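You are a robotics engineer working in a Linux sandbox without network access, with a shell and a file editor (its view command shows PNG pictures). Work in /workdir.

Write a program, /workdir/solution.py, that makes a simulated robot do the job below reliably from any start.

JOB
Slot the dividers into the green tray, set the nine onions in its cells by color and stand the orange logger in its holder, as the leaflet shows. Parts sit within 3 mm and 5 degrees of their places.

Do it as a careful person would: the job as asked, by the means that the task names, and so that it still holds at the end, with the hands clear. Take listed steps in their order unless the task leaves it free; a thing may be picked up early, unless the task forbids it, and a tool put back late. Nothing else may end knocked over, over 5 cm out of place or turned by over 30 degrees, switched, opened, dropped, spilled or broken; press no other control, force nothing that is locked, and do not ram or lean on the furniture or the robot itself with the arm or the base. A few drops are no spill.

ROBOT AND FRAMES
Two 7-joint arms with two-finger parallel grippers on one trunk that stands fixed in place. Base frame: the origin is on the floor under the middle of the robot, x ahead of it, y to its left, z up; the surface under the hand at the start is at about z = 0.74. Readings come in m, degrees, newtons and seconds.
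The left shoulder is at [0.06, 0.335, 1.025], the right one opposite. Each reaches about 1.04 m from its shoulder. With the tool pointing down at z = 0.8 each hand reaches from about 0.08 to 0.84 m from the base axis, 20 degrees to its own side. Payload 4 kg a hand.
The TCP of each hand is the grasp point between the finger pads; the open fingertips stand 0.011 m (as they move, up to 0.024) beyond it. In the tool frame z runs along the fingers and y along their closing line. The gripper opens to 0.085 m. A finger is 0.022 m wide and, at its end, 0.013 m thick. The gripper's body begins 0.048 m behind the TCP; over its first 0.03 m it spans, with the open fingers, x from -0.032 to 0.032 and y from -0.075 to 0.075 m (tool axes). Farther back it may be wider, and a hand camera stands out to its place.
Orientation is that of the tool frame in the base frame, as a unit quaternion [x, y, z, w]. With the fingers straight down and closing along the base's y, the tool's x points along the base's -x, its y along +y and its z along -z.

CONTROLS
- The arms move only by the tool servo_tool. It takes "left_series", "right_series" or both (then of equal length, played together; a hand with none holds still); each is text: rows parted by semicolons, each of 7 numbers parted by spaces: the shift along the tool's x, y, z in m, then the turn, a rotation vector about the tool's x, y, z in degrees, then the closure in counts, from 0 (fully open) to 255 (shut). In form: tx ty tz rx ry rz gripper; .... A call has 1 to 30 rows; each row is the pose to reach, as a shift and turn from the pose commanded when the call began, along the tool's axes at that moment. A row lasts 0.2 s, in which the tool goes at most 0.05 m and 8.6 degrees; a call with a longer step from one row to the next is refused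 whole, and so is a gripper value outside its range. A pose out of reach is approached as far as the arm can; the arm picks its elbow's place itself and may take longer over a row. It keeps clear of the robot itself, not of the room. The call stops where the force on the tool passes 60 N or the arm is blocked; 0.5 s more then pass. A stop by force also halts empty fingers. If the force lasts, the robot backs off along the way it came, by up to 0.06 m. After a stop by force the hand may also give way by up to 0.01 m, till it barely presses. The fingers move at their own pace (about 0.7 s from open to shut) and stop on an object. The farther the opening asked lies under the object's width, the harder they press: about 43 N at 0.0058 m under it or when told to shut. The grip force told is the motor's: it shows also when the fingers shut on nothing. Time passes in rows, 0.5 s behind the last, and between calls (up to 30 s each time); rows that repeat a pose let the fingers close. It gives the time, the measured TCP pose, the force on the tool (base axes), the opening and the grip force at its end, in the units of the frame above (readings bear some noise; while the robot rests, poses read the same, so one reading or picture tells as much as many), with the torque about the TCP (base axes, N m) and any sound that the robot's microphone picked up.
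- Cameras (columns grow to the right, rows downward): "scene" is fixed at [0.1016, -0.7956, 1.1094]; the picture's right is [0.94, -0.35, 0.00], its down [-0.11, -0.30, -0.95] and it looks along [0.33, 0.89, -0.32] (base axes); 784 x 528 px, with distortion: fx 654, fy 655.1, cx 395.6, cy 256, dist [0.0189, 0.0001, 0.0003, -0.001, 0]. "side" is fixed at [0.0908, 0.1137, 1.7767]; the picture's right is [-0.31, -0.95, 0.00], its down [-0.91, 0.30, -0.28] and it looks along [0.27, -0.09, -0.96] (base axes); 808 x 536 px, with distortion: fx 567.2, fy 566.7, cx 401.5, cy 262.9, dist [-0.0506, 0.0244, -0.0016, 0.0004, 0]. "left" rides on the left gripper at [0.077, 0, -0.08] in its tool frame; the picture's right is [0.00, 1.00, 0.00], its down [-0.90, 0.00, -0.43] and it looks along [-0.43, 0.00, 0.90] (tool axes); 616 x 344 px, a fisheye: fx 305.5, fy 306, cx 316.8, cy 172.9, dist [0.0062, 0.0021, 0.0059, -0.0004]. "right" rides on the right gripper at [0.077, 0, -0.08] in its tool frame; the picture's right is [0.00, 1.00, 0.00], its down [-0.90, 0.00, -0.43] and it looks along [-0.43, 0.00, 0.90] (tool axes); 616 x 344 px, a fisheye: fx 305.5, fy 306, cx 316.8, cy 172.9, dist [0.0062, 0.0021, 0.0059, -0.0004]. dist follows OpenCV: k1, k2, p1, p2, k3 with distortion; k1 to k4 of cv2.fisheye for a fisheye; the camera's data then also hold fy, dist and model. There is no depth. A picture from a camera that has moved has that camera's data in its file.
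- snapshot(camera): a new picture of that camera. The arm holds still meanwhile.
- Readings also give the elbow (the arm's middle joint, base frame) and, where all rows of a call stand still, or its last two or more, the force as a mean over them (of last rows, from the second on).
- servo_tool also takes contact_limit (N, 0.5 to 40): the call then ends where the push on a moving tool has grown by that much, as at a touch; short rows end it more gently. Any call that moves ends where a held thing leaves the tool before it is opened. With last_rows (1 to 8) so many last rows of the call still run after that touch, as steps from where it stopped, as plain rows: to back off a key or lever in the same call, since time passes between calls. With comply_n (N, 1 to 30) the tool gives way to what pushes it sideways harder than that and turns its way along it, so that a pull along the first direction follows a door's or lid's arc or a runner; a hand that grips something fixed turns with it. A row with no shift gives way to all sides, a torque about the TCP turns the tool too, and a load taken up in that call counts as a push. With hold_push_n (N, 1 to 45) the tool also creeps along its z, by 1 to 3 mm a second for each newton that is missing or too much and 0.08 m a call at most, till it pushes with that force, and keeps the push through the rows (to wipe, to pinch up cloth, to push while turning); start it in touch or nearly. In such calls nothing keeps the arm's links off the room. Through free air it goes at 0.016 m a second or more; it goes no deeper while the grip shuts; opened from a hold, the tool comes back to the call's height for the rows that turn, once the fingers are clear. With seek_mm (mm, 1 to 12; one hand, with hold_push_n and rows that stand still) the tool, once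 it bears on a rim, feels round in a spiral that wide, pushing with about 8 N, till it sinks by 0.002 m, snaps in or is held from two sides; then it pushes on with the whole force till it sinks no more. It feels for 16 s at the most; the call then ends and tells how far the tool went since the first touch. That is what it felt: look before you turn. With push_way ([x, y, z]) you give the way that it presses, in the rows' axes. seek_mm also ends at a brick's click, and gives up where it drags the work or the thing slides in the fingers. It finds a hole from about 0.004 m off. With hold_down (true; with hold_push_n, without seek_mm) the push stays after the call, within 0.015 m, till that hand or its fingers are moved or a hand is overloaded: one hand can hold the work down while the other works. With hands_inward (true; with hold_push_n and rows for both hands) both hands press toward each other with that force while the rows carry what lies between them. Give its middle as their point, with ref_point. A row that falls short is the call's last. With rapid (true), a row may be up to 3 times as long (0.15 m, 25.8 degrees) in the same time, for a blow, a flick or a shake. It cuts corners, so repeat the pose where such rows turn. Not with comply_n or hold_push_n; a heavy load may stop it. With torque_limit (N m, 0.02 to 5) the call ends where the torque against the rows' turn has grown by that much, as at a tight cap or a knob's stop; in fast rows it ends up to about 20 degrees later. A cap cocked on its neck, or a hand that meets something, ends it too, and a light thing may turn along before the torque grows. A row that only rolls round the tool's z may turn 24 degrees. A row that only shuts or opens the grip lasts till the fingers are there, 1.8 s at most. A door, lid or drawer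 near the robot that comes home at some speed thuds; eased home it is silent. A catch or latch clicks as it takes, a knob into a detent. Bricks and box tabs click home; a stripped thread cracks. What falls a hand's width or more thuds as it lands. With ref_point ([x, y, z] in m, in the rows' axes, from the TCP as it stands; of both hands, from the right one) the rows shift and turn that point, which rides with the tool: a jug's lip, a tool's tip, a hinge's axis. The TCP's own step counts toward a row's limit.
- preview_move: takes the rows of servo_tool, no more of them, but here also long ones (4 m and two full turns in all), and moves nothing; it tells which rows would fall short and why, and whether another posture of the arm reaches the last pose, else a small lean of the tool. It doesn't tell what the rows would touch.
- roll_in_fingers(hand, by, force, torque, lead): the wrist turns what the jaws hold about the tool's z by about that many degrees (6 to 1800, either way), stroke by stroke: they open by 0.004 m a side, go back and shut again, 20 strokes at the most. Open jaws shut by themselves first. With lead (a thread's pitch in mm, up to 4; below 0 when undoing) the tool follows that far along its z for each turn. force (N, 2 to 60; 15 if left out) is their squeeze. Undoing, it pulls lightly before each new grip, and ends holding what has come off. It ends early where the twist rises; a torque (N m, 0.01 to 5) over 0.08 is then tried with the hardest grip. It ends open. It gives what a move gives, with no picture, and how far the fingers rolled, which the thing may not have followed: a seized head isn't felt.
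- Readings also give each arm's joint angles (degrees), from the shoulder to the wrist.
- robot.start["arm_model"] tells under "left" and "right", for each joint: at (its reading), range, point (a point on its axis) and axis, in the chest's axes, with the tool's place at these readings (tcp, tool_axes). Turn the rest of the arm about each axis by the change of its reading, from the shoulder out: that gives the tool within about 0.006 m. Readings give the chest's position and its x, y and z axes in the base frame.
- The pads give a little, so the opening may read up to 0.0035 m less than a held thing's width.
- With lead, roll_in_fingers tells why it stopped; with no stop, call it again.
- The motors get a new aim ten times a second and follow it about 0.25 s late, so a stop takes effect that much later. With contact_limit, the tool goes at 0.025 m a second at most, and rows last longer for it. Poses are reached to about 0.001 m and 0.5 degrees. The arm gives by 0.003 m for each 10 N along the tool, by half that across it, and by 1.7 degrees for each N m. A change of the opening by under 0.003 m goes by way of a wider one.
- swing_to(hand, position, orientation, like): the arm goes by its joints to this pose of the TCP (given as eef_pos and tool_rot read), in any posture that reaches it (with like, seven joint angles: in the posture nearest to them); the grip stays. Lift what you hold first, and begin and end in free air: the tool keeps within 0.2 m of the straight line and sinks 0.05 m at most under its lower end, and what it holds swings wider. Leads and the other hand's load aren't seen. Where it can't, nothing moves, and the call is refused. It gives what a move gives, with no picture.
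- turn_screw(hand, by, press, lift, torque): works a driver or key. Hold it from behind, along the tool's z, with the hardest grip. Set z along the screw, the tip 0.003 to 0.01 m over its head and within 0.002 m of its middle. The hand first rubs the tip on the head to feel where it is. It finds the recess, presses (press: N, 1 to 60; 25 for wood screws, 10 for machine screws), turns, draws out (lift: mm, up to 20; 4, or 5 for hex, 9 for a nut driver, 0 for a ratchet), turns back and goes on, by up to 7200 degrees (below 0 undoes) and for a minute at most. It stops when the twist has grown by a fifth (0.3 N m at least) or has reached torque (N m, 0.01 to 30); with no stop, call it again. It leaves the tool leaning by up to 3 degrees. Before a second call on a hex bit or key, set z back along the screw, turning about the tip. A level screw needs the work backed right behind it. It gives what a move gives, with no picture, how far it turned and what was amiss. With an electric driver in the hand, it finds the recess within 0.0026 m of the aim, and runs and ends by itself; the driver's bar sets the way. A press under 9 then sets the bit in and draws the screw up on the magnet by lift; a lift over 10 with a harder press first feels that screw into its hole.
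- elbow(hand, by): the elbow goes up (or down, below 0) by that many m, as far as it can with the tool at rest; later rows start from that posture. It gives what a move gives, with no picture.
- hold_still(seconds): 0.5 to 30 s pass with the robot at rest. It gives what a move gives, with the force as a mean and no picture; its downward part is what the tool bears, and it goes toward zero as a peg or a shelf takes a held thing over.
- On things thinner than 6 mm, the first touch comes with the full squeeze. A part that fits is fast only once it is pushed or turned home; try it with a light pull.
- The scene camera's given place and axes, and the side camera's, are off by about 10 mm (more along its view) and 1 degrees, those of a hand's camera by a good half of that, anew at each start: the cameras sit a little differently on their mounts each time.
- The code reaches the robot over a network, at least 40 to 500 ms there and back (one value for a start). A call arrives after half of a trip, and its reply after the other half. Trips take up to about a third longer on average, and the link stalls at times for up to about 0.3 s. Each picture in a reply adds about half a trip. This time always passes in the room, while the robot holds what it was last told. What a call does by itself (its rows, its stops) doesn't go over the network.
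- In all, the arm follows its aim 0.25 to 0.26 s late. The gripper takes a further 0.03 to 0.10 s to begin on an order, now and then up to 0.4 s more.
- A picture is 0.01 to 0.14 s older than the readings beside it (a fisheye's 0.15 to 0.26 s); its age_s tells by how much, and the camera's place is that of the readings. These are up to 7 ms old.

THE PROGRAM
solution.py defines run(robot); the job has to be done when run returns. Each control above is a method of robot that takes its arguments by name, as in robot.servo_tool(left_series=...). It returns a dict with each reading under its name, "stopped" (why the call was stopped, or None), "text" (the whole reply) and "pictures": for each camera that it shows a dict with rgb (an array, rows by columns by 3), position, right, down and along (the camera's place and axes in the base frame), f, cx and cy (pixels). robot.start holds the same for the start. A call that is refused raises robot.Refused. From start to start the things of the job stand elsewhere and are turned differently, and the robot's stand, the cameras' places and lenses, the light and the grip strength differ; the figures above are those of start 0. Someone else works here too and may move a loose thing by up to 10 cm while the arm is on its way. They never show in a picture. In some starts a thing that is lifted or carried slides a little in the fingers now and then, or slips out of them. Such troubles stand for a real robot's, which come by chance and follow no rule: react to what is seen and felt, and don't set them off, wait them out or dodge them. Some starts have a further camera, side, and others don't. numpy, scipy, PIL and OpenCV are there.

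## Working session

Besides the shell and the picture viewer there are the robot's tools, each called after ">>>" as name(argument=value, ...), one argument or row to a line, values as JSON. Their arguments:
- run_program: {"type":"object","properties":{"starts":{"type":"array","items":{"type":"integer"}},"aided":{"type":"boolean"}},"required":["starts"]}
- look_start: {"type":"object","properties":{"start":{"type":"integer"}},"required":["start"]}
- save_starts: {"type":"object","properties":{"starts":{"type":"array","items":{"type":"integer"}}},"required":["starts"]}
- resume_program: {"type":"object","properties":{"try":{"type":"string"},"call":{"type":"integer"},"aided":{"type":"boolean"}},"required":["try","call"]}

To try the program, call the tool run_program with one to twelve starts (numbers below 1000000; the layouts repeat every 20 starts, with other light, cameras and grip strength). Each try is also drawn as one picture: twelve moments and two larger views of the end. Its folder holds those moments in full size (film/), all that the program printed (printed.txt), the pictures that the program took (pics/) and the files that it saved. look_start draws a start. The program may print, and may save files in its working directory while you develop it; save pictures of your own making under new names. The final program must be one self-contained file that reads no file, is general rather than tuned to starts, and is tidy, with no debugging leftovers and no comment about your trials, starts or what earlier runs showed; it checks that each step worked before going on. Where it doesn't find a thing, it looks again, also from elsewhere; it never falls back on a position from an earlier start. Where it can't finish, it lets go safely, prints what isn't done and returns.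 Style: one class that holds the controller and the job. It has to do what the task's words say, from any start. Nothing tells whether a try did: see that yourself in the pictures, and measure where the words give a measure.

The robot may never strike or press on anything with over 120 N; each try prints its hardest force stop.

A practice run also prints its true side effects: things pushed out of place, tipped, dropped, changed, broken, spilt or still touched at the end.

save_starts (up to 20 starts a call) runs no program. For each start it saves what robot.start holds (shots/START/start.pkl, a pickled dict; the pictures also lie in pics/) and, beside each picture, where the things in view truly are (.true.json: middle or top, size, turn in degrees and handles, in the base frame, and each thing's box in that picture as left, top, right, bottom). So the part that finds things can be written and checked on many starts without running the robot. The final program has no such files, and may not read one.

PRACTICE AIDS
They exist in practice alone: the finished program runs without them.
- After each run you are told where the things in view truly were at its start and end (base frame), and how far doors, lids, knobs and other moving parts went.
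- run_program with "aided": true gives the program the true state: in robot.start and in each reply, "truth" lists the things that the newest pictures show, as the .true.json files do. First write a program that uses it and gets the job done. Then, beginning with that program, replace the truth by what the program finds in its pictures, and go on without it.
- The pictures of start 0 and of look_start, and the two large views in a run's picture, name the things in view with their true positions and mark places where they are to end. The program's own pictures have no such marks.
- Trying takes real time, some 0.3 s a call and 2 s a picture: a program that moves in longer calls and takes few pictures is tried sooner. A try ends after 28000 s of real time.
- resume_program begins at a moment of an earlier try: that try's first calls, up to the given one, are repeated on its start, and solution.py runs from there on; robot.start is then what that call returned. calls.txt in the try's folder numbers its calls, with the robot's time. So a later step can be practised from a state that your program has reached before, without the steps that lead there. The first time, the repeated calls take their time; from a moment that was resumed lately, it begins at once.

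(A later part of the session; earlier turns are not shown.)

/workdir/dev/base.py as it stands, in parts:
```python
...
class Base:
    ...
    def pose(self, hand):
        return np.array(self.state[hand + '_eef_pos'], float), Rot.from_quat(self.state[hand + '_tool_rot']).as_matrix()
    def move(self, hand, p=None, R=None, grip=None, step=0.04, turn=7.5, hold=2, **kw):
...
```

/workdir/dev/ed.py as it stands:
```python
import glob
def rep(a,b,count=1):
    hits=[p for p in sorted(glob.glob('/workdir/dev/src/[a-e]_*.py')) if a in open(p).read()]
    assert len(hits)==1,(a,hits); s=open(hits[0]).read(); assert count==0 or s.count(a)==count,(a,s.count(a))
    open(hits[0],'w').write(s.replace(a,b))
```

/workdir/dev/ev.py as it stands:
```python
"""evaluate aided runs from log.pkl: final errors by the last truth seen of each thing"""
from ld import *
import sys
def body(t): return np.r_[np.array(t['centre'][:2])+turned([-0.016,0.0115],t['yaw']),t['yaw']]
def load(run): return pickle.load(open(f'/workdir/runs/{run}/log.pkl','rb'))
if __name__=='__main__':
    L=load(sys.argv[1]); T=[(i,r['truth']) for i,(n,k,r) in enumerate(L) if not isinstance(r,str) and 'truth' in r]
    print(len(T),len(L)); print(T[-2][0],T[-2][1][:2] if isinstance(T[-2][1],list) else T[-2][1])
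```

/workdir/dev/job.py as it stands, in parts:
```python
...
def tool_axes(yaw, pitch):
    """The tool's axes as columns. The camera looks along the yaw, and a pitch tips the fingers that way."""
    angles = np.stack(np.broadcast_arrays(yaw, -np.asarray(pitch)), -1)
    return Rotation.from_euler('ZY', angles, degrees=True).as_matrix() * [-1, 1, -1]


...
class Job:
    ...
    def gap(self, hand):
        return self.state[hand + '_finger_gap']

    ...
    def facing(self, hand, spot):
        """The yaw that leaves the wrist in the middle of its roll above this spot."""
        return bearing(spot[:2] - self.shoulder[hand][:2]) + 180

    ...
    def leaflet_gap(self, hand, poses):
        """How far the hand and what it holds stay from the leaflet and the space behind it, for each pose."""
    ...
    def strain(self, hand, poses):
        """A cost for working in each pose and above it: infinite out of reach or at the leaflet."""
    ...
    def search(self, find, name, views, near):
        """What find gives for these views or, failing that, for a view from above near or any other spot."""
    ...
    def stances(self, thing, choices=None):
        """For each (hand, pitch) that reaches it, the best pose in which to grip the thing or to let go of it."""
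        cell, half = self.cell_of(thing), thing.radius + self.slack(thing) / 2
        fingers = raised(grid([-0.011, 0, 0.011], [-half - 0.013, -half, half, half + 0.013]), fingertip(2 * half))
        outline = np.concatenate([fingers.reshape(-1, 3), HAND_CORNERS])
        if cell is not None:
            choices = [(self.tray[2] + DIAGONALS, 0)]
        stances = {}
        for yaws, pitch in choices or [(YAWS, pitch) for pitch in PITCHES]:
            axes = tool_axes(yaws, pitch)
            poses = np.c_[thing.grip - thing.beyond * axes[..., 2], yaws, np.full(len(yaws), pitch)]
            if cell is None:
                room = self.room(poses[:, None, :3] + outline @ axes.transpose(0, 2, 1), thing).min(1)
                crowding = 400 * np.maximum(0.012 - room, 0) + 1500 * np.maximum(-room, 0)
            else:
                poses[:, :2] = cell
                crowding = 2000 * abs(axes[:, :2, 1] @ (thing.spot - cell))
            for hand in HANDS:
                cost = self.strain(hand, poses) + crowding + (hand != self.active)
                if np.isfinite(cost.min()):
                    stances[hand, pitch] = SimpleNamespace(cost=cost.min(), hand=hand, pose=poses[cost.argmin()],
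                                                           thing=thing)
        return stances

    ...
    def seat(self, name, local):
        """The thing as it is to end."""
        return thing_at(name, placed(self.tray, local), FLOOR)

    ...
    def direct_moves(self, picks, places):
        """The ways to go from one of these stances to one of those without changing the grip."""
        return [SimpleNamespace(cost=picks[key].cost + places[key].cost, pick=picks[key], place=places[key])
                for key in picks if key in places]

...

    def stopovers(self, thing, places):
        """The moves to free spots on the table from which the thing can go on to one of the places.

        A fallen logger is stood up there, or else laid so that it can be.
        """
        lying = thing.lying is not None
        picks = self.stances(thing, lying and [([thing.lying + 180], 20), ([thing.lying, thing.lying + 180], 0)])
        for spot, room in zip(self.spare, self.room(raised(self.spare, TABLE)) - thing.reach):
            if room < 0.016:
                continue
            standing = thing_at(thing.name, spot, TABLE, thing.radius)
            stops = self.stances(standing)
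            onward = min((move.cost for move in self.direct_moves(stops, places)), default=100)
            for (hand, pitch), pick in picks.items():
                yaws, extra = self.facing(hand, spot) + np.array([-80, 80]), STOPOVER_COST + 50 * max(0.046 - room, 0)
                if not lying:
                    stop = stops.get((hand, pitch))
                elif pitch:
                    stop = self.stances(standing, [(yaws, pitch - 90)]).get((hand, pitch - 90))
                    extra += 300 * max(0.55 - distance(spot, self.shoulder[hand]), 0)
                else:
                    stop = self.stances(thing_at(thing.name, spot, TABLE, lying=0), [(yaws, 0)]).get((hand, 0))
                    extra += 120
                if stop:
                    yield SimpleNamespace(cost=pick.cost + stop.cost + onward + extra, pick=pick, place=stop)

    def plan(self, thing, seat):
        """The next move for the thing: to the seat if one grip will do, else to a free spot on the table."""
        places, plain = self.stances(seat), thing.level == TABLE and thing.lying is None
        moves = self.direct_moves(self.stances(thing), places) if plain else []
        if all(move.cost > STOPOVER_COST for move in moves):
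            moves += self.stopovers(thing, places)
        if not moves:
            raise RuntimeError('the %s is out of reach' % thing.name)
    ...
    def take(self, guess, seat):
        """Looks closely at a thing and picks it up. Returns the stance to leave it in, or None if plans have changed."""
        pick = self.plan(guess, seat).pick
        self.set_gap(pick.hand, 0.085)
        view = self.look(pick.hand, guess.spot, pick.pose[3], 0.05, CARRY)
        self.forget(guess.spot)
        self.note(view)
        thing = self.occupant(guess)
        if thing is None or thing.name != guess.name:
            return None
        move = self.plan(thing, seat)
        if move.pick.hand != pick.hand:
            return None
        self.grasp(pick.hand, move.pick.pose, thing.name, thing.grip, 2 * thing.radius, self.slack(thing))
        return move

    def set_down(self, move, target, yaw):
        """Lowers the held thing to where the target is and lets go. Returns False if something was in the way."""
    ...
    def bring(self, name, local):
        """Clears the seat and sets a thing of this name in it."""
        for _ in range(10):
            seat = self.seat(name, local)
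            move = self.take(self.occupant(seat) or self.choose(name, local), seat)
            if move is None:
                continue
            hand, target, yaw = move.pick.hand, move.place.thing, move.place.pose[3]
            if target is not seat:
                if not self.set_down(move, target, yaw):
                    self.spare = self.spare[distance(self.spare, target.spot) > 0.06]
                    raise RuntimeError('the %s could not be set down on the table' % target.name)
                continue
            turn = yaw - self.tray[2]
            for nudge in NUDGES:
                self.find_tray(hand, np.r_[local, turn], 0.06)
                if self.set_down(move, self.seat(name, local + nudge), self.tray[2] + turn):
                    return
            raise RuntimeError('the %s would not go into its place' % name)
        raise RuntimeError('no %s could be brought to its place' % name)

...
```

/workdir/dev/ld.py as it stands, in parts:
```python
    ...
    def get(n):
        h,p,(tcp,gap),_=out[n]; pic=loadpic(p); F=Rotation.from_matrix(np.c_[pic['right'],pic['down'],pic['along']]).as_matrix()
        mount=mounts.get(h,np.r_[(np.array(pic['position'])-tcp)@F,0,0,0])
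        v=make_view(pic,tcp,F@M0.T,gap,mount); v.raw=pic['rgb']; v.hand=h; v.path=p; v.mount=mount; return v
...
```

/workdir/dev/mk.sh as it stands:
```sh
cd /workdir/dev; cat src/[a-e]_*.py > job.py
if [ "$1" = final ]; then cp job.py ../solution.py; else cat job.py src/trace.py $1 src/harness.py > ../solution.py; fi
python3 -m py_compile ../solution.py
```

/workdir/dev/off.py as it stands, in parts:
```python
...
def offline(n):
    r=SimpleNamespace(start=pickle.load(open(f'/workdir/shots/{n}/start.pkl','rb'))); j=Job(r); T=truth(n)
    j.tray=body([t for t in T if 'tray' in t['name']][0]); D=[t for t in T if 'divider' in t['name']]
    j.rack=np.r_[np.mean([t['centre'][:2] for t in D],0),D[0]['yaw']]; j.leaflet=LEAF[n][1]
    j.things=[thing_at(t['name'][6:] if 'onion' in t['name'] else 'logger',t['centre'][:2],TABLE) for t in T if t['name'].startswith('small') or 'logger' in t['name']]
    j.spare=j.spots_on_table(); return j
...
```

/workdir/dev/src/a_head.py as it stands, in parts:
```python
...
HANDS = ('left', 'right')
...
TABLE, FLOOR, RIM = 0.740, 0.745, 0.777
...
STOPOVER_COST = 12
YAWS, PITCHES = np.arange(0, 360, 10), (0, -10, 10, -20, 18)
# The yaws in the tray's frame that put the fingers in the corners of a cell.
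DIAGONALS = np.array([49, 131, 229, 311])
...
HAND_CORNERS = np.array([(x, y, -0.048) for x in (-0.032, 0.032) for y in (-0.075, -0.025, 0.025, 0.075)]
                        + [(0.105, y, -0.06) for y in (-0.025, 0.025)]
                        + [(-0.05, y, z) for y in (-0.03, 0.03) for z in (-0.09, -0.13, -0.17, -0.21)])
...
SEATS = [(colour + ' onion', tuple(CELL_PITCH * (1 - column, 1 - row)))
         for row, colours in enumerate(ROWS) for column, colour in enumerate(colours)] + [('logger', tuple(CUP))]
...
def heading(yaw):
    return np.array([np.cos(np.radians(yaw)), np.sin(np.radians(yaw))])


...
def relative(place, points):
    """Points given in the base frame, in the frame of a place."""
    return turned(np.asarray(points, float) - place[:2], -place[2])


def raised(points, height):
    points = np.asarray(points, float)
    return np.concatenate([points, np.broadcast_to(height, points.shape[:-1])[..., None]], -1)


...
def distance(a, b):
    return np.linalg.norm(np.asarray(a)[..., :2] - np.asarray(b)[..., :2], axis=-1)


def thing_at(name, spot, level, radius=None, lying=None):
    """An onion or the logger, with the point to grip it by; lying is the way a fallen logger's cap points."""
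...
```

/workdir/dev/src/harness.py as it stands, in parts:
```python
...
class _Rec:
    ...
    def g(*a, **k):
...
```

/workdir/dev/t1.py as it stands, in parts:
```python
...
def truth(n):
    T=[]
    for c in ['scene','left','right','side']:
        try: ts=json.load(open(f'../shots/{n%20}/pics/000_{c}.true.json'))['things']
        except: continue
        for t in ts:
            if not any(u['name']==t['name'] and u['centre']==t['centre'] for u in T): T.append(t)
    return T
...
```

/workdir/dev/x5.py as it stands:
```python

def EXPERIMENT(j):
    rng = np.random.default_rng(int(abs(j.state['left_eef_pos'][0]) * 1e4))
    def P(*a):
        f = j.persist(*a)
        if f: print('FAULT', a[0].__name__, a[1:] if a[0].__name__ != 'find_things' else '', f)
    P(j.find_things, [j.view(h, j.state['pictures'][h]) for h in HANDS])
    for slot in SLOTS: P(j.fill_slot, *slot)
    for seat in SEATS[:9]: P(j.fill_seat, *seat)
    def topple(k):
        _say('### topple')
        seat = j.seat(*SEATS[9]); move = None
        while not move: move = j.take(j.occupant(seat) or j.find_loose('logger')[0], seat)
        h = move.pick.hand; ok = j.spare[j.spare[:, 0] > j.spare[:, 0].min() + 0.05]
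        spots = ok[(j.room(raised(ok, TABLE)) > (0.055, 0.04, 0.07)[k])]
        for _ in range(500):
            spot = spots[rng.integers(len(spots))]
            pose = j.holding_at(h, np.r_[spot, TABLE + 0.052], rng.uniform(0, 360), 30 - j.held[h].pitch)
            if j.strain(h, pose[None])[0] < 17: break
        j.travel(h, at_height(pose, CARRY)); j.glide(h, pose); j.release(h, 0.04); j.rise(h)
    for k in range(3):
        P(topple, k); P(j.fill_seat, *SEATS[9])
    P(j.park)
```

```bash
cd /workdir/dev; sed -n 884,945p ../runs/016_start17/trace.txt | grep -v -E "find_onions|upright" | cut -c1-170 | head -40; python3 - <<'E'
from ev import *
L=load('016_start17')
for n in range(400,440):
    if L[n][0]=='snapshot': print(n,[(t['centre'],t['yaw'],t.get('tilt')) for t in L[n][2]['truth'] if 'logger' in t['name']])
E
```

```text
      = find_fallen_logger(view) -> None
      #411 r t911 [0.3693, -0.2836, 0.9698] F [-0.5, 0.5, -0.4] M [0.0, -0.03, -0.02] gap 0.0501 J [ -7   7 -17 115   2  58 117] 
      #412 snap right
      = find_fallen_logger(view) -> <logger 0.4862 -0.2752 z0.740 r0.0120 lying280>
    < choose <logger 0.4862 -0.2752 z0.740 r0.0120 lying280>
    > take(<logger 0.4862 -0.2752 z0.740 r0.0120 lying280>, <logger 0.5386 -0.0526 z0.745 r0.0120>)
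      #413 r t915 [0.3695, -0.2836, 0.9698] F [0.05, 0.01, 0.14] M [-0.02, -0.02, 0.02] gap 0.0851 J [ -7   7 -17 115   2  58 117] 
      #414 r t918 [0.4287, -0.2656, 0.9225] F [0.2, -0.6, 0.2] M [0.05, 0.04, 0.02] gap 0.0851 J [ 12  18   2 111  -1  52  11] 
      #415 r t922 [0.4814, -0.2487, 0.8797] F [-0.3, 0.0, -0.1] M [0.02, 0.0, -0.01] gap 0.0851 J [ 28  29  24 105 -15  50 -76] 
      #416 snap right
      = find_fallen_logger(view) -> <logger 0.4849 -0.2808 z0.740 r0.0120 lying180>
    > choose(logger, [0.138, 0.079])
    < choose <logger 0.4849 -0.2808 z0.740 r0.0120 lying180>
    > take(<logger 0.4849 -0.2808 z0.740 r0.0120 lying180>, <logger 0.5386 -0.0526 z0.745 r0.0120>)
      #417 l t927 [0.352, 0.5631, 0.96] F [-0.29, -0.04, 0.06] M [0.01, -0.04, -0.03] gap 0.0854 J [-16  15  29 108  -8  59  10] 
      > park()
        #418 r t930 [0.3482, -0.5624, 0.9583] F [-0.8, 0.3, -0.3] M [0.01, 0.02, 0.0] gap 0.0851 J [-18  15  26 108  -7  59   9] 
      #419 l t934 [0.4105, 0.1322, 0.9157] F [0.4, -1.4, 0.2] M [0.06, -0.03, -0.01] gap 0.0854 J [ 24  22  -8 106   4  53  46] 
      #420 l t938 [0.4615, -0.2412, 0.8797] F [0.2, -0.3, 0.3] M [-0.02, -0.02, 0.01] gap 0.0854 J [ 50  68 -28  24  26  90 119] 
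      #421 snap left
      = find_fallen_logger(view) -> <logger 0.4860 -0.2835 z0.740 r0.0120 lying180>
      > grasp(left, [  0.4795  -0.2835   0.7699 360.      20.    ], logger, [ 0.486  -0.2835  0.752 ], 0.024, 0.018)
        #422 l t941 [0.4617, -0.2409, 0.8794] F [0.2, -0.1, 0.18] M [-0.04, 0.03, 0.01] gap 0.0424 J [ 50  68 -28  25  26  90 119] 
        #423 l t943 [0.4791, -0.2833, 0.8799] F [-0.9, -0.6, -0.3] M [-0.04, 0.0, 0.02] gap 0.0424 J [ 58  65 -19  33  36  77 108] 
        #424 l t945 [0.4799, -0.283, 0.8098] F [-0.2, -0.2, -0.1] M [-0.02, 0.01, 0.03] gap 0.0424 J [ 58  68 -18  39  37  69 104] 
        #425 l t948 [0.4796, -0.2839, 0.7693] F [0.0, 0.1, 0.7] M [0.0, -0.01, 0.03] gap 0.0424 J [ 58  71 -17  40  38  65 102] 
        #426 l t950 [0.4795, -0.2839, 0.7696] F [-0.07, 0.19, 0.01] M [0.0, 0.0, 0.02] gap 0.0001 J [ 58  71 -17  40  38  65 102] 
      ! grasp RuntimeError('the fingers missed the logger')
    ! take RuntimeError('the fingers missed the logger')
  ! bring RuntimeError('the fingers missed the logger')
! fill_seat RuntimeError('the fingers missed the logger')
#427 l t951 [0.4795, -0.2839, 0.7695] F [0.12, 0.17, -0.28] M [0.02, 0.0, -0.01] gap 0.0082 J [ 58  71 -17  40  38  65 102] 
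#428 l t953 [0.4798, -0.2834, 0.8802] F [-0.1, 0.3, -0.7] M [-0.01, 0.0, 0.01] gap 0.0082 J [ 58  65 -18  33  36  77 108] 
> fill_seat(logger, [0.138, 0.079])
  > inspect_seat(logger, [0.138, 0.079])
    > find_tray(left, [   0.138     0.079  -138.4228], 0.03)
      #429 l t958 [0.5083, -0.0163, 0.9097] F [0.2, 0.9, -0.4] M [0.0, 0.0, 0.0] gap 0.0082 J [34 42 -6 71  4 68 10] 
      #430 snap left
      = fit_tray([view], [  0.4634   0.0875 268.4228]) -> [[  0.4634   0.0878 268.3776], None]
    = find_fallen_logger(view) -> None
402 [([0.504, -0.284, 0.752], 88.0, 90)]
404 [([0.504, -0.284, 0.752], 88.0, 90)]
406 [([0.504, -0.284, 0.752], 88.0, 90)]
408 [([0.504, -0.284, 0.752], 88.0, 90)]
410 [([0.504, -0.284, 0.752], 88.0, 90)]
412 [([0.504, -0.284, 0.752], 88.0, 90)]
416 [([0.504, -0.284, 0.752], 88.0, 90)]
421 [([0.504, -0.284, 0.752], 88.0, 90)]
430 [([0.519, -0.186, 0.752], 116.0, 90)]
433 [([0.519, -0.186, 0.752], 116.0, 90)]
438 [([0.519, -0.186, 0.752], 116.0, 90)]
```

```bash
cd /workdir/runs; for d in 0*; do f=$(grep -h -E "^ *! " $d/trace.txt 2>/dev/null | sed 's/.*Error(//' | sort | uniq -c | sort -rn | awk '{$1="";print}' | cut -c1-50 | tr '\n' ';'); [ -n "$f" ] && echo $d $f; done | cut -c1-220
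```

```text
007_start1 'The truth value of an array with more than one e;
007_start2 'The truth value of an array with more than one e;
007_start3 'the blue divider slipped out of the fingers');
007_start4 'The truth value of an array with more than one e;
008_start5 'the logger could not be stood in its cup');
008_start6 'no white divider was found in the rack');
008_start7 'the logger could not be stood in its cup'); 'the left arm could not finish a move');
008_start8 'the logger was not found'); 'the logger could not be stood in its cup');
008_start9 'no white divider was found in the rack');
009_start10 'there is no free spot that both moves reach');
009_start14 'the blue divider slipped out of the fingers');
009_start15 'the logger was not found');
011_start12 'the right arm could not finish a move');
014_start15 'the brown onion is off its place');
015_start7 'the white onion was not found'); 'the red onion was not found'); 'the brown onion was not found'); 'the fingers met something above the brown onion'; 'the logger slipped out of the fingers'); 'the brown onion
015_start9 'the white onion is off its place');
016_start13 'the left arm could not get to its place'); 'no logger could be brought to its place');
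016_start14 'the left arm could not get to its place'); 'the logger slipped out of the fingers'); 'the left arm could not finish a move'); 'the blue divider slipped out of the fingers');
016_start17 'the logger is out of reach'); 'the fingers missed the logger'); 'the white divider slipped out of the fingers');
016_start18 'the left arm could not get to its place');
```

```bash
cd /workdir/dev; cat > t26.py <<'E'
"""jumps of things between sightings that the hand did not cause"""
from ev import *
for d in sorted(glob.glob('/workdir/runs/0*/log.pkl')):
    run=d.split('/')[-2]
    try: L=load(run)
    except Exception as e: continue
    if 'truth' not in L[0][2]: continue
    last={}; out=[]
    for i,(n,k,r) in enumerate(L):
        if n not in('snapshot','start') or isinstance(r,str): continue
        for t in r.get('truth',[]):
            if 'tray' in t['name'] or 'rack' in t['name'] or 'leaflet' in t['name']:
                c=np.array(t['centre'])
                if t['name'] in last and np.linalg.norm(c-last[t['name']])>0.008: out.append('%s@%d %.0fmm'%(t['name'],i,1e3*np.linalg.norm(c-last[t['name']])))
                last[t['name']]=c
    print(run,len(L),out)
E
python3 t26.py
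```

```text
010_start12 53 []
010_start17 53 []
011_start12 114 []
012_start12 123 []
012_start17 161 []
013_start12 243 []
013_start17 257 []
014_start10 392 []
014_start15 435 []
015_start0 505 ['trial tray@222 50mm']
015_start2 569 ['trial tray@220 37mm']
015_start7 1290 ['trial tray@218 51mm']
015_start9 572 ['trial tray@233 34mm']
016_start13 908 []
016_start14 679 []
016_start17 576 []
016_start18 736 []
```

```bash
cd /workdir/dev; cat > t26.py <<'E'
"""things seen at places where they were not at the start and where no hand let go"""
from ev import *
for run in sys.argv[1:]:
    run=os.path.basename(run); L=load(run)
    if 'truth' not in L[0][2]: continue
    known=[np.array(t['centre']) for t in truth(int(run.split('start')[1]))]; out=[]; gap={'left':.085,'right':.085}
    for i,(n,k,r) in enumerate(L):
        if isinstance(r,str): continue
        for h in HANDS:
            if h+'_finger_gap' in r:
                if r[h+'_finger_gap']>gap[h]+0.003 and r[h+'_eef_pos'][2]<0.83: known.append(np.array(r[h+'_eef_pos']))
                gap[h]=r[h+'_finger_gap']
        if n!='snapshot': continue
        for t in r.get('truth',[]):
            c=np.array(t['centre'])
            if c[2]<0.79 and re.search('onion|logger|divider|tray',t['name']) and min(distance(c,q) for q in known)>0.02:
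                out.append('%s@%d %s'%(t['name'],i,c)); known.append(c)
    print(run,len(L),out)
E
python3 t26.py ../runs/01[2-46]_*
```

```text
012_start12 123 ['small white onion@90 [ 0.406 -0.277  0.76 ]']
012_start17 161 ['small red onion@52 [ 0.374 -0.277  0.761]']
013_start12 243 ['humidity logger@234 [0.68  0.196 0.752]']
013_start17 257 ['humidity logger@248 [0.602 0.235 0.752]']
014_start10 392 []
014_start15 435 []
016_start13 908 ['humidity logger@359 [ 0.385 -0.134  0.769]', 'humidity logger@757 [ 0.469 -0.163  0.752]']
016_start14 679 ['humidity logger@430 [ 0.358 -0.254  0.752]', 'humidity logger@489 [ 0.329 -0.181  0.752]']
016_start17 576 ['humidity logger@430 [ 0.519 -0.186  0.752]']
016_start18 736 ['humidity logger@669 [0.539 0.318 0.752]']
```

```bash
cd /workdir/dev; python3 - <<'E'
from ed import rep
rep("""YAWS, PITCHES = np.arange(0, 360, 10), (0, -10, 10, -20, 18)
""","""YAWS, PITCHES, RIGHTING_PITCH = np.arange(0, 360, 10), (0, -10, 10, -20, 18), 20
""")
rep('''    def stopovers(self, thing, places):
        """The moves to free spots on the table from which the thing can go on to one of the places.

        A fallen logger is stood up there, or else laid so that it can be.
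        """
        lying = thing.lying is not None
        picks = self.stances(thing, lying and [([thing.lying + 180], 20), ([thing.lying, thing.lying + 180], 0)])
        for spot, room in zip(self.spare, self.room(raised(self.spare, TABLE)) - thing.reach):
            if room < 0.016:
                continue
            standing = thing_at(thing.name, spot, TABLE, thing.radius)
            stops = self.stances(standing)
            onward = min((move.cost for move in self.direct_moves(stops, places)), default=100)
            for (hand, pitch), pick in picks.items():
                yaws, extra = self.facing(hand, spot) + np.array([-80, 80]), STOPOVER_COST + 50 * max(0.046 - room, 0)
                if not lying:
                    stop = stops.get((hand, pitch))
                elif pitch:
                    stop = self.stances(standing, [(yaws, pitch - 90)]).get((hand, pitch - 90))
                    extra += 300 * max(0.55 - distance(spot, self.shoulder[hand]), 0)
                else:
                    stop = self.stances(thing_at(thing.name, spot, TABLE, lying=0), [(yaws, 0)]).get((hand, 0))
                    extra += 120
                if stop:
                    yield SimpleNamespace(cost=pick.cost + stop.cost + onward + extra, pick=pick, place=stop)

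    def plan(self, thing, seat):
        """The next move for the thing: to the seat if one grip will do, else to a free spot on the table."""
        places, plain = self.stances(seat), thing.level == TABLE and thing.lying is None
        moves = self.direct_moves(self.stances(thing), places) if plain else []
        if all(move.cost > STOPOVER_COST for move in moves):
            moves += self.stopovers(thing, places)
''','''    def righting(self, hand, pitch, spot):
        """The stance in which to leave a fallen logger at the spot: stood up, or else laid so that it can be."""
        sideways = self.facing(hand, spot) + np.array([-80, 80])
        if pitch == RIGHTING_PITCH:
            target, pitch, yaws = thing_at('logger', spot, TABLE), pitch - 90, sideways[[heading(sideways)[0].argmax()]]
            extra = 300 * max(0.55 - distance(spot, self.shoulder[hand]), 0)
        else:
            target, yaws, extra = thing_at('logger', spot, TABLE, lying=sideways[0]), sideways, 120
        stance = self.stances(target, [(yaws, pitch)]).get((hand, pitch))
        if stance:
            stance.cost += extra
        return stance

    def stopovers(self, thing, picks, places):
        """The moves to free spots on the table from which the thing can go on to one of the places."""
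        for spot, room in zip(self.spare, self.room(raised(self.spare, TABLE)) - thing.reach):
            if room < 0.016:
                continue
            stops = self.stances(thing_at(thing.name, spot, TABLE, thing.radius))
            onward = min((move.cost for move in self.direct_moves(stops, places)), default=100)
            extra = STOPOVER_COST + 50 * max(0.046 - room, 0)
            for key, pick in picks.items():
                stop = stops.get(key) if thing.lying is None else self.righting(*key, spot)
                if stop:
                    yield SimpleNamespace(cost=pick.cost + stop.cost + onward + extra, pick=pick, place=stop)

    def plan(self, thing, seat, hands=HANDS):
        """The next move for the thing: to the seat if one grip will do, else to a free spot on the table."""
        picks = {key: pick for key, pick in self.stances(thing).items() if pick.hand in hands}
        places = self.stances(seat)
        moves = self.direct_moves(picks, places) if thing.level == TABLE and thing.lying is None else []
        if all(move.cost > STOPOVER_COST for move in moves):
            moves += self.stopovers(thing, picks, places)
''')
rep('''            choices = [(self.tray[2] + DIAGONALS, 0)]
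''','''            choices = [(self.tray[2] + DIAGONALS, 0)]
        elif thing.lying is not None and not choices:
            choices = [([thing.lying, thing.lying + 180], pitch) for pitch in PITCHES]
            choices.append(([thing.lying + 180], RIGHTING_PITCH))
''')
rep('''        """Looks closely at a thing and picks it up. Returns the stance to leave it in, or None if plans have changed."""
''','''        """Looks closely at a thing and picks it up. Returns the move begun, or None if the thing isn't there."""
''')
rep('''        move = self.plan(thing, seat)
        if move.pick.hand != pick.hand:
            return None
''','''        move = self.plan(thing, seat, [pick.hand])
''')
rep('''                if not self.set_down(move, target, yaw):
                    self.spare = self.spare[distance(self.spare, target.spot) > 0.06]
                    raise RuntimeError('the %s could not be set down on the table' % target.name)
                continue
''','''                spare, self.spare = self.spare, self.spare[distance(self.spare, target.spot) > 0.06]
                if not self.set_down(move, target, yaw):
                    raise RuntimeError('the %s could not be set down on the table' % target.name)
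                self.spare = spare
                continue
''')
E
sh mk.sh x5.py
cat > t27.py <<'E'
from off import *
rng=np.random.default_rng(0)
for n in range(int(sys.argv[1]),int(sys.argv[2])):
    j=offline(n); lg=[t for t in j.things if t.name=='logger'][0]; j.things=[j.seat(*s) for s in SEATS[:9]]; base=list(j.things); seat=j.seat(*SEATS[9]); out=[]; t0=time.time()
    for k in range(4):
        t=thing_at('logger',lg.spot+rng.uniform(-.04,.04,2),TABLE,lying=rng.uniform(0,360)); s=''
        for _ in range(4):
            j.things=base+[t]
            try: m=j.plan(t,seat)
            except RuntimeError: s+='X'; break
            nt=m.place.thing; s+='%s%d/%d:%.0f'%(m.pick.hand[0],m.pick.pose[4],m.place.pose[4],m.cost)
            if m.place.pose[4]==-70: s+='(%.2f,%.2f,%d)'%(*nt.spot,m.place.pose[3]%360)
            if nt is seat: break
            if nt.lying is not None: nt.lying=t.lying+m.place.pose[3]-m.pick.pose[3]
            t=nt; s+='>'
        out.append(s)
    print(n,' | '.join(out),round(time.time()-t0))
E
(python3 t27.py 0 10 > /tmp/a.txt & python3 t27.py 10 20 > /tmp/b.txt; wait); cat /tmp/a.txt /tmp/b.txt
```

```text
0 l20/-70:99(0.39,-0.23,40)>l0/0:2 | l20/-70:99(0.39,-0.23,40)>l0/0:2 | l0/0:135>l20/-70:103(0.60,0.25,90)>l0/0:2 | l20/-70:99(0.39,-0.23,40)>l0/0:2 18
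1 l0/0:135>l20/-70:102(0.30,-0.30,30)>l0/0:1 | l0/0:133>l20/-70:102(0.30,-0.30,30)>l0/0:1 | l20/-70:98(0.30,-0.24,32)>l0/0:1 | l20/-70:99(0.30,-0.24,32)>l0/0:1 10
2 l-10/-10:138>l20/-70:100(0.62,0.32,98)>l0/0:1 | X | l0/0:136>l20/-70:100(0.62,0.32,98)>l0/0:1 | l20/-70:101(0.35,-0.25,36)>l0/0:1 17
3 l0/0:135>l20/-70:101(0.40,-0.23,40)>l0/0:1 | l20/-70:115(0.34,-0.20,37)>l0/0:1 | l0/0:135>l20/-70:102(0.40,-0.23,40)>l0/0:1 | l20/-70:115(0.34,-0.20,37)>l0/0:1 16
4 l20/-70:97(0.31,-0.24,33)>l0/0:1 | l20/-70:97(0.31,-0.24,33)>l0/0:1 | l0/0:135>l20/-70:107(0.58,0.30,96)>l0/0:1 | l0/0:136>l20/-70:107(0.58,0.30,96)>l0/0:1 9
5 l20/-70:99(0.37,-0.25,38)>l0/0:1 | l20/-70:111(0.37,-0.25,38)>l0/0:1 | l20/-70:102(0.37,-0.25,38)>l0/0:1 | l20/-70:126(0.37,-0.25,38)>l0/0:1 12
6 l0/0:133>r20/-70:99(0.59,-0.04,289)>l0/0:1 | l0/0:133>l20/-70:100(0.29,-0.16,35)>l0/0:1 | l20/-70:100(0.41,-0.22,42)>l0/0:1 | l20/-70:97(0.41,-0.22,42)>l0/0:1 25
7 l20/-70:100(0.45,-0.19,46)>l0/0:1 | X | l-10/-10:138>l20/-70:98(0.72,0.32,98)>l0/0:1 | l-10/-10:138>l20/-70:98(0.72,0.32,98)>l0/0:1 24
8 l20/-70:97(0.35,-0.26,36)>l0/0:1 | l20/-70:97(0.35,-0.26,36)>l0/0:1 | l20/-70:97(0.35,-0.26,36)>l0/0:1 | l20/-70:113(0.35,-0.26,36)>l0/0:1 21
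9 l20/-70:100(0.36,-0.25,36)>l0/0:1 | l20/-70:100(0.36,-0.25,36)>l0/0:1 | l-10/-10:137>l20/-70:102(0.48,-0.13,51)>l0/0:1 | l20/-70:99(0.36,-0.25,36)>l0/0:1 22
10 l0/0:133>l20/-70:97(0.45,-0.18,47)>l0/0:1 | l20/-70:98(0.42,-0.21,43)>l0/0:1 | l0/0:133>l20/-70:101(0.45,-0.18,47)>l0/0:1 | l0/0:134>l20/-70:97(0.45,-0.18,47)>l0/0:1 23
11 X | l0/0:135>l20/-70:98(0.64,0.33,98)>l0/0:1 | X | l-20/-20:152>l20/-70:98(0.64,0.33,98)>l0/0:1 13
12 l-10/-10:138>l20/-70:98(0.64,0.28,94)>l0/0:1 | X | l-10/-10:140>l20/-70:98(0.64,0.28,94)>l0/0:1 | X 14
13 l-10/-10:139>l20/-70:103(0.34,-0.16,39)>l0/0:1 | l20/-70:100(0.34,-0.25,35)>l0/0:1 | X | X 7
14 l0/0:135>l20/-70:104(0.59,0.29,95)>l0/0:1 | l20/-70:100(0.32,-0.22,35)>l0/0:1 | X | X 8
15 X | l10/10:139>l20/-70:97(0.44,-0.19,46)>l0/0:1 | l20/-70:98(0.44,-0.19,46)>l0/0:1 | l0/0:136>l20/-70:101(0.59,0.44,270)>l0/0:1 15
16 l0/0:134>r20/-70:100(0.58,-0.08,286)>l0/0:1 | l0/0:134>l20/-70:100(0.61,0.31,97)>l0/0:1 | X | l20/-70:98(0.40,-0.23,40)>l0/0:1 12
17 X | X | X | X 8
18 l0/0:133>l20/-70:110(0.29,-0.16,34)>l0/0:1 | X | X | l-10/-10:138>l20/-70:101(0.35,-0.19,38)>l0/0:1 18
19 l20/-70:103(0.41,-0.26,40)>r0/0:3 | l20/-70:100(0.41,-0.26,40)>r0/0:3 | l0/0:136>l20/-70:102(0.65,0.22,88)>l-10/-10:5 | l20/-70:100(0.41,-0.26,40)>r0/0:3 17
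```

```bash
cd /workdir/dev; cat > t28.py <<'E'
from off import *
rng=np.random.default_rng(0); tot=bad=0
for n in range(20):
    j=offline(n); lg=[t for t in j.things if t.name=='logger'][0]; j.things=[]; c=0;N=0; rooms=[]
    for k in range(150):
        ly=rng.uniform(0,360); mid=lg.spot+heading(ly)*rng.uniform(0.02,0.045); t=thing_at('logger',mid+0.016*heading(ly),TABLE,lying=ly)
        if j.room(raised(np.array([mid+s*0.02*heading(ly) for s in(-1,1)]),TABLE)).min()<0.012: continue
        N+=1
        if not j.stances(t):
            c+=1; P=np.array([np.r_[t.grip-t.beyond*tool_axes(y,p)[:,2],y,p] for y in(ly,ly+180) for p in PITCHES]); g=j.leaflet_gap('left',P); rooms.append(g.max())
    tot+=N;bad+=c
    print(n,lg.spot,np.round(relative(j.leaflet,lg.spot),3),c,N,np.round(np.percentile(rooms,[0,25,50,75,100]),3) if rooms else '')
print(bad/tot)
E
python3 t28.py
```

```text
0 [0.528 0.33 ] [-0.298 -0.142] 0 150 
1 [0.611 0.401] [-0.33   0.047] 0 150 
2 [0.622 0.28 ] [-0.189 -0.069] 43 146 [-0.006 -0.001  0.004  0.006  0.008]
3 [0.525 0.221] [-0.106 -0.07 ] 39 104 [-0.006  0.     0.003  0.006  0.008]
4 [0.583 0.346] [-0.294 -0.065] 0 150 
5 [0.517 0.303] [-0.022 -0.109] 0 125 
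6 [0.553 0.277] [-0.042 -0.098] 0 148 
7 [0.777 0.331] [-0.343 -0.002] 13 150 [0.046 0.058 0.155 0.161 0.165]
8 [0.507 0.289] [-0.317 -0.127] 0 93 
9 [0.589 0.304] [-0.187 -0.079] 10 150 [0.002 0.005 0.006 0.007 0.007]
10 [0.701 0.46 ] [-0.456  0.069] 0 150 
11 [0.693 0.285] [-0.248 -0.016] 60 127 [-0.032 -0.019 -0.012  0.001  0.026]
12 [0.651 0.166] [-0.139 -0.061] 51 140 [-0.01  -0.003  0.001  0.004  0.008]
13 [0.77  0.325] [-0.273  0.126] 113 135 [-0.035 -0.026 -0.013  0.029  0.098]
14 [0.627 0.257] [-0.281  0.06 ] 88 147 [-0.025 -0.017 -0.014 -0.007  0.009]
15 [0.677 0.467] [-0.287 -0.015] 45 150 [-0.012 -0.002  0.002  0.005  0.008]
16 [0.598 0.311] [-0.143 -0.089] 0 143 
17 [0.627 0.196] [-0.108 -0.038] 27 71 [-0.02  -0.016 -0.01  -0.001  0.008]
18 [0.543 0.287] [-0.132 -0.056] 49 121 [-0.014 -0.007 -0.004  0.     0.007]
19 [0.638 0.265] [-0.264 -0.112] 0 150 
0.19925925925925925
```

```bash
cd /workdir/dev; python3 - <<'E'
from ed import rep
rep('''    def strain(self, hand, poses):
''','''    def strain(self, hand, poses, margin=0.008):
''')
rep("(roll < 140) & (room > 0.008), cost","(roll < 140) & (room > margin), cost")
rep('''        outline = np.concatenate([fingers.reshape(-1, 3), HAND_CORNERS])
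        if cell is not None:
''','''        outline, margin = np.concatenate([fingers.reshape(-1, 3), HAND_CORNERS]), 0.008
        if cell is not None:
''')
rep('''            choices.append(([thing.lying + 180], RIGHTING_PITCH))
''','''            choices.append(([thing.lying + 180], RIGHTING_PITCH))
            margin -= HALF_OPEN_GAIN
''')
rep("cost = self.strain(hand, poses) + crowding + (hand != self.active)","cost = self.strain(hand, poses, margin) + crowding + (hand != self.active)")
rep('''# The corners of the gripper's body''','''# How far a half open hand stays within these balls.
HALF_OPEN_GAIN = 0.014
# The corners of the gripper's body''')
E
sh mk.sh x5.py; python3 t28.py | tail -1
```

```text
0.09925925925925926
```

>>> run_program(
  starts=[101,103,104,106,111,112],
  aided=true,
)

```text
start 101: the program ran to its end; ended at 1342 s after 562 calls; force stops 0; side effects: none; picture: runs/017_start101/film.png
truly, at the start (base frame, m): trial tray middle [0.382, 0.074, 0.758], turned -90.0 degrees; white divider middle [0.399, 0.358, 0.766], turned 18.0 degrees; blue divider middle [0.377, 0.427, 0.766], turned 18.0 degrees; white divider middle [0.41, 0.324, 0.766], turned 18.0 degrees; blue divider middle [0.388, 0.393, 0.766], turned 18.0 degrees; humidity logger middle [0.611, 0.401, 0.769], turned 59.0 degrees; small white onion middle [0.38, -0.195, 0.761], turned -104.0 degrees; small brown onion middle [0.471, -0.275, 0.762], turned -88.0 degrees; small red onion middle [0.282, -0.113, 0.761], turned 124.0 degrees; small brown onion middle [0.474, -0.149, 0.762], turned 23.0 degrees; small red onion middle [0.272, -0.325, 0.761], turned 52.0 degrees; small white onion middle [0.587, -0.209, 0.761], turned 112.0 degrees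; small red onion middle [0.378, -0.322, 0.761], turned -12.0 degrees; small white onion middle [0.367, -0.113, 0.761], turned 136.0 degrees; small brown onion middle [0.288, -0.202, 0.762], turned 63.0 degrees; leaflet middle [0.693, 0.08, 0.873], turned -87.0 degrees
truly, at the end (base frame, m): trial tray middle [0.384, 0.071, 0.758], turned -91.0 degrees; white divider middle [0.433, 0.086, 0.761], turned -91.0 degrees; blue divider middle [0.395, 0.046, 0.761], turned -1.0 degrees; white divider middle [0.358, 0.087, 0.761], turned -91.0 degrees; blue divider middle [0.395, 0.126, 0.761], turned -1.0 degrees; humidity logger middle [0.473, -0.052, 0.774], turned -53.0 degrees; small white onion middle [0.322, 0.167, 0.766], turned -85.0 degrees; small brown onion middle [0.47, 0.006, 0.767], turned -57.0 degrees; small red onion middle [0.319, 0.007, 0.766], turned 143.0 degrees; small brown onion middle [0.395, 0.167, 0.767], turned 31.0 degrees; small red onion middle [0.396, 0.086, 0.766], turned 80.0 degrees; small white onion middle [0.469, 0.085, 0.766], turned 63.0 degrees; small red onion middle [0.47, 0.168, 0.766], turned 27.0 degrees; small white onion middle [0.393, 0.006, 0.766], turned 136.0 degrees; small brown onion middle [0.319, 0.087, 0.767], turned 91.0 degrees; air nozzle middle [0.369, 0.621, 0.763], turned 180.0 degrees
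truly, parts that move: brown mailer left inner wall turns from 90 (shut) to 0 (open) degrees: 0 at the start, 0 to 0 on the way, 0 at the end
calls 563 secs 900 fails ["'the fingers met something above the logger')"]

start 103: the program ran to its end; ended at 1635 s after 880 calls; force stops 0; side effects: none; picture: runs/017_start103/film.png
truly, at the start (base frame, m): trial tray middle [0.353, 0.13, 0.758], turned -94.0 degrees; white divider middle [0.354, 0.398, 0.766], turned -29.0 degrees; blue divider middle [0.388, 0.461, 0.766], turned -29.0 degrees; white divider middle [0.337, 0.366, 0.766], turned -29.0 degrees; blue divider middle [0.371, 0.43, 0.766], turned -29.0 degrees; humidity logger middle [0.525, 0.222, 0.769], turned -90.0 degrees; small white onion middle [0.392, -0.182, 0.761], turned -94.0 degrees; small brown onion middle [0.565, -0.21, 0.762], turned -76.0 degrees; small red onion middle [0.302, -0.093, 0.761], turned 116.0 degrees; small brown onion middle [0.533, 0.013, 0.762], turned 8.0 degrees; small red onion middle [0.276, -0.205, 0.761], turned 133.0 degrees; small white onion middle [0.525, -0.091, 0.761], turned 124.0 degrees; small red onion middle [0.516, -0.293, 0.761], turned -119.0 degrees; small white onion middle [0.437, -0.087, 0.761], turned 139.0 degrees; small brown onion middle [0.373, -0.253, 0.762], turned 69.0 degrees; leaflet middle [0.718, 0.141, 0.873], turned -83.0 degrees
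truly, at the end (base frame, m): trial tray middle [0.357, 0.127, 0.758], turned -94.0 degrees; white divider middle [0.406, 0.139, 0.761], turned -94.0 degrees; blue divider middle [0.366, 0.102, 0.761], turned -4.0 degrees; white divider middle [0.332, 0.145, 0.761], turned -94.0 degrees; blue divider middle [0.371, 0.182, 0.761], turned -4.0 degrees; humidity logger middle [0.574, -0.143, 0.769], turned -138.0 degrees; small white onion middle [0.443, 0.137, 0.766], turned -80.0 degrees; small brown onion middle [0.375, 0.223, 0.767], turned -49.0 degrees; small red onion middle [0.447, 0.217, 0.766], turned 132.0 degrees; small brown onion middle [0.437, 0.057, 0.767], turned -7.0 degrees; small red onion middle [0.289, 0.068, 0.766], turned 158.0 degrees; small white onion middle [0.301, 0.227, 0.766], turned 131.0 degrees; small red onion middle [0.37, 0.141, 0.766], turned -92.0 degrees; small white onion middle [0.363, 0.062, 0.766], turned 144.0 degrees; small brown onion middle [0.294, 0.147, 0.767], turned 84.0 degrees; brown mailer left inner wall middle [0.363, -0.556, 0.741], turned to 0.0 degrees (shut 90.0, open 0.0)
truly, parts that move: brown mailer left inner wall turns from 90 (shut) to 0 (open) degrees: 0 at the start, 0 to 0 on the way, 0 at the end
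FAULT fill_seat ('logger', (np.float64(0.138), np.float64(0.079))) no logger could be brought to its place
calls 881 secs 1336 fails ["'no logger could be brought to its place')"]

start 104: the program ran to its end; ended at 806 s after 315 calls; force stops 0; side effects: none; picture: runs/017_start104/film.png
truly, at the start (base frame, m): trial tray middle [0.37, 0.119, 0.758], turned 174.0 degrees; white divider middle [0.379, 0.361, 0.766], turned 24.0 degrees; blue divider middle [0.349, 0.427, 0.766], turned 24.0 degrees; white divider middle [0.394, 0.328, 0.766], turned 24.0 degrees; blue divider middle [0.364, 0.394, 0.766], turned 24.0 degrees; humidity logger middle [0.583, 0.346, 0.769], turned 30.0 degrees; small white onion middle [0.4, -0.188, 0.761], turned 104.0 degrees; small brown onion middle [0.454, -0.269, 0.762], turned -102.0 degrees; small red onion middle [0.293, -0.074, 0.761], turned 121.0 degrees; small brown onion middle [0.478, -0.108, 0.762], turned 31.0 degrees; small red onion middle [0.26, -0.246, 0.761], turned 85.0 degrees; small white onion middle [0.548, -0.206, 0.761], turned -70.0 degrees; small red onion middle [0.326, -0.232, 0.761], turned 179.0 degrees; small white onion middle [0.385, -0.092, 0.761], turned 143.0 degrees; small brown onion middle [0.253, -0.157, 0.762], turned 54.0 degrees; wooden comb stand middle [0.372, 0.377, 0.75], turned -66.0 degrees
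truly, at the end (base frame, m): trial tray middle [0.37, 0.119, 0.758], turned 174.0 degrees; white divider middle [0.379, 0.361, 0.766], turned 24.0 degrees; blue divider middle [0.349, 0.427, 0.766], turned 24.0 degrees; white divider middle [0.394, 0.328, 0.766], turned 24.0 degrees; blue divider middle [0.364, 0.394, 0.766], turned 24.0 degrees; humidity logger middle [0.583, 0.346, 0.769], turned 30.0 degrees; small white onion middle [0.4, -0.188, 0.761], turned 104.0 degrees; small brown onion middle [0.454, -0.269, 0.762], turned -102.0 degrees; small red onion middle [0.293, -0.074, 0.761], turned 121.0 degrees; small brown onion middle [0.478, -0.108, 0.762], turned 31.0 degrees; small red onion middle [0.26, -0.246, 0.761], turned 85.0 degrees; small white onion middle [0.548, -0.206, 0.761], turned -70.0 degrees; small red onion middle [0.326, -0.232, 0.761], turned 179.0 degrees; small white onion middle [0.385, -0.092, 0.761], turned 143.0 degrees; small brown onion middle [0.253, -0.157, 0.762], turned 54.0 degrees; brown mailer left inner wall middle [0.363, -0.556, 0.741], turned to 0.0 degrees (shut 90.0, open 0.0)
truly, parts that move: brown mailer left inner wall turns from 90 (shut) to 0 (open) degrees: 0 at the start, 0 to 0 on the way, 0 at the end
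FAULT find_things  the right camera could not be set up on the tray
CRASH TypeError("unsupported operand type(s) for +: 'NoneType' and 'float'") ['  File "solution.py", line 1080, in fill_slot', '    hand = hand_for(self.rack + self.tray)']
calls 316 secs 611 fails ['"unsupported operand type(s) for +: \'NoneType\' a', "'the right camera could not be set up on the tra"]

start 106: the program ran to its end; ended at 8631 s after 5401 calls; force stops 0; side effects: none; picture: runs/017_start106/film.png
truly, at the start (base frame, m): trial tray middle [0.365, 0.18, 0.758], turned -87.0 degrees; white divider middle [0.42, 0.439, 0.766], turned 8.0 degrees; blue divider middle [0.411, 0.51, 0.766], turned 8.0 degrees; white divider middle [0.425, 0.403, 0.766], turned 8.0 degrees; blue divider middle [0.415, 0.475, 0.766], turned 8.0 degrees; humidity logger middle [0.553, 0.277, 0.769], turned -110.0 degrees; small white onion middle [0.393, -0.129, 0.761], turned -15.0 degrees; small brown onion middle [0.498, -0.188, 0.762], turned -122.0 degrees; small red onion middle [0.259, -0.013, 0.761], turned 148.0 degrees; small brown onion middle [0.575, 0.077, 0.762], turned 51.0 degrees; small red onion middle [0.264, -0.276, 0.761], turned -19.0 degrees; small white onion middle [0.528, -0.015, 0.761], turned -178.0 degrees; small red onion middle [0.431, -0.27, 0.761], turned 27.0 degrees; small white onion middle [0.426, -0.039, 0.761], turned 149.0 degrees; small brown onion middle [0.298, -0.101, 0.762], turned 24.0 degrees; wooden comb stand middle [0.418, 0.457, 0.75], turned -82.0 degrees
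truly, at the end (base frame, m): trial tray middle [0.366, 0.176, 0.758], turned -87.0 degrees; white divider middle [0.414, 0.195, 0.761], turned -87.0 degrees; blue divider middle [0.379, 0.153, 0.761], turned 3.0 degrees; white divider middle [0.339, 0.19, 0.761], turned -86.0 degrees; blue divider middle [0.374, 0.232, 0.761], turned 3.0 degrees; humidity logger middle [0.463, 0.06, 0.774], turned -38.0 degrees; small white onion middle [0.45, 0.196, 0.766], turned -3.0 degrees; small brown onion middle [0.302, 0.188, 0.767], turned -97.0 degrees; small red onion middle [0.444, 0.276, 0.766], turned 171.0 degrees; small brown onion middle [0.372, 0.273, 0.767], turned 55.0 degrees; small red onion middle [0.308, 0.108, 0.766], turned 14.0 degrees; small white onion middle [0.383, 0.112, 0.766], turned -176.0 degrees; small red onion middle [0.376, 0.194, 0.766], turned 61.0 degrees; small white onion middle [0.298, 0.267, 0.766], turned 153.0 degrees; small brown onion middle [0.454, 0.117, 0.767], turned 46.0 degrees; brown mailer left outer wall middle [0.363, -0.575, 0.741], turned to -0.0 degrees (shut 90.0, open 0.0)
truly, parts that move: brown mailer left outer wall turns from 90 (shut) to 0 (open) degrees: -0 at the start, -0 to -0 on the way, -0 at the end
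calls 5402 secs 9101 fails []

start 111: the program ran to its end; ended at 1311 s after 577 calls; force stops 0; side effects: none; picture: runs/017_start111/film.png
truly, at the start (base frame, m): trial tray middle [0.416, 0.137, 0.758], turned -94.0 degrees; white divider middle [0.424, 0.394, 0.766], turned -20.0 degrees; blue divider middle [0.449, 0.462, 0.766], turned -20.0 degrees; white divider middle [0.412, 0.36, 0.766], turned -20.0 degrees; blue divider middle [0.437, 0.428, 0.766], turned -20.0 degrees; humidity logger middle [0.693, 0.286, 0.769], turned 164.0 degrees; small white onion middle [0.444, -0.246, 0.761], turned -77.0 degrees; small brown onion middle [0.554, -0.245, 0.762], turned -69.0 degrees; small red onion middle [0.351, -0.071, 0.761], turned 149.0 degrees; small brown onion middle [0.527, -0.059, 0.762], turned 31.0 degrees; small red onion middle [0.335, -0.292, 0.761], turned -151.0 degrees; small white onion middle [0.531, -0.138, 0.761], turned 159.0 degrees; small red onion middle [0.5, -0.365, 0.761], turned 81.0 degrees; small white onion middle [0.437, -0.078, 0.761], turned 160.0 degrees; small brown onion middle [0.36, -0.181, 0.762], turned 171.0 degrees; leaflet middle [0.752, 0.011, 0.873], turned -103.0 degrees
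truly, at the end (base frame, m): trial tray middle [0.417, 0.133, 0.758], turned -94.0 degrees; white divider middle [0.467, 0.145, 0.761], turned -94.0 degrees; blue divider middle [0.427, 0.108, 0.761], turned -4.0 degrees; white divider middle [0.393, 0.151, 0.761], turned -94.0 degrees; blue divider middle [0.433, 0.188, 0.761], turned -5.0 degrees; humidity logger middle [0.497, 0.005, 0.774], turned -43.0 degrees; small white onion middle [0.503, 0.143, 0.766], turned -51.0 degrees; small brown onion middle [0.496, 0.062, 0.767], turned -103.0 degrees; small red onion middle [0.35, 0.074, 0.766], turned 146.0 degrees; small brown onion middle [0.435, 0.228, 0.767], turned 7.0 degrees; small red onion middle [0.509, 0.222, 0.766], turned -127.0 degrees; small white onion middle [0.363, 0.234, 0.766], turned 165.0 degrees; small red onion middle [0.43, 0.148, 0.766], turned 117.0 degrees; small white onion middle [0.423, 0.069, 0.766], turned 165.0 degrees; small brown onion middle [0.355, 0.154, 0.767], turned 177.0 degrees; driver module middle [0.364, 0.671, 0.764], turned -90.0 degrees
truly, parts that move: brown mailer left inner wall turns from 90 (shut) to 0 (open) degrees: 0 at the start, 0 to 0 on the way, 0 at the end
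solution.py:459: RuntimeWarning: invalid value encountered in sqrt
  rim = centres[..., None, :] + radius * (np.sqrt(1 - sine ** 2) * spokes - sine * sight[..., None, :])
calls 578 secs 938 fails []

start 112: the program ran to its end; ended at 5920 s after 3168 calls; force stops 0; side effects: none; picture: runs/017_start112/film.png
truly, at the start (base frame, m): trial tray middle [0.45, 0.041, 0.758], turned -88.0 degrees; white divider middle [0.473, 0.293, 0.766], turned 7.0 degrees; blue divider middle [0.464, 0.365, 0.766], turned 7.0 degrees; white divider middle [0.477, 0.257, 0.766], turned 7.0 degrees; blue divider middle [0.469, 0.329, 0.766], turned 7.0 degrees; humidity logger middle [0.651, 0.166, 0.769], turned 119.0 degrees; small white onion middle [0.426, -0.265, 0.761], turned 3.0 degrees; small brown onion middle [0.609, -0.229, 0.762], turned -98.0 degrees; small red onion middle [0.31, -0.156, 0.761], turned -42.0 degrees; small brown onion middle [0.557, -0.147, 0.762], turned -4.0 degrees; small red onion middle [0.495, -0.469, 0.761], turned -75.0 degrees; small white onion middle [0.516, -0.304, 0.761], turned 166.0 degrees; small red onion middle [0.436, -0.353, 0.761], turned -25.0 degrees; small white onion middle [0.404, -0.19, 0.761], turned 151.0 degrees; small brown onion middle [0.348, -0.271, 0.762], turned 65.0 degrees; wooden comb stand middle [0.471, 0.311, 0.75], turned -83.0 degrees
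truly, at the end (base frame, m): trial tray middle [0.452, 0.038, 0.758], turned -88.0 degrees; white divider middle [0.425, 0.053, 0.761], turned -88.0 degrees; blue divider middle [0.464, 0.014, 0.761], turned 2.0 degrees; white divider middle [0.499, 0.055, 0.761], turned -88.0 degrees; blue divider middle [0.461, 0.094, 0.761], turned 2.0 degrees; humidity logger middle [0.546, -0.081, 0.774], turned -167.0 degrees; small white onion middle [0.465, -0.027, 0.766], turned 26.0 degrees; small brown onion middle [0.461, 0.135, 0.767], turned -16.0 degrees; small red onion middle [0.463, 0.054, 0.766], turned -40.0 degrees; small brown onion middle [0.54, -0.024, 0.767], turned -4.0 degrees; small red onion middle [0.535, 0.137, 0.766], turned -12.0 degrees; small white onion middle [0.535, 0.056, 0.766], turned -152.0 degrees; small red onion middle [0.392, -0.029, 0.766], turned 18.0 degrees; small white onion middle [0.386, 0.132, 0.766], turned 173.0 degrees; small brown onion middle [0.387, 0.052, 0.767], turned 97.0 degrees; driver module middle [0.364, 0.571, 0.764], turned -90.0 degrees
truly, parts that move: brown mailer left inner wall turns from 90 (shut) to 0 (open) degrees: 0 at the start, 0 to 0 on the way, 0 at the end
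solution.py:459: RuntimeWarning: invalid value encountered in sqrt
  rim = centres[..., None, :] + radius * (np.sqrt(1 - sine ** 2) * spokes - sine * sight[..., None, :])
calls 3169 secs 5557 fails []
```

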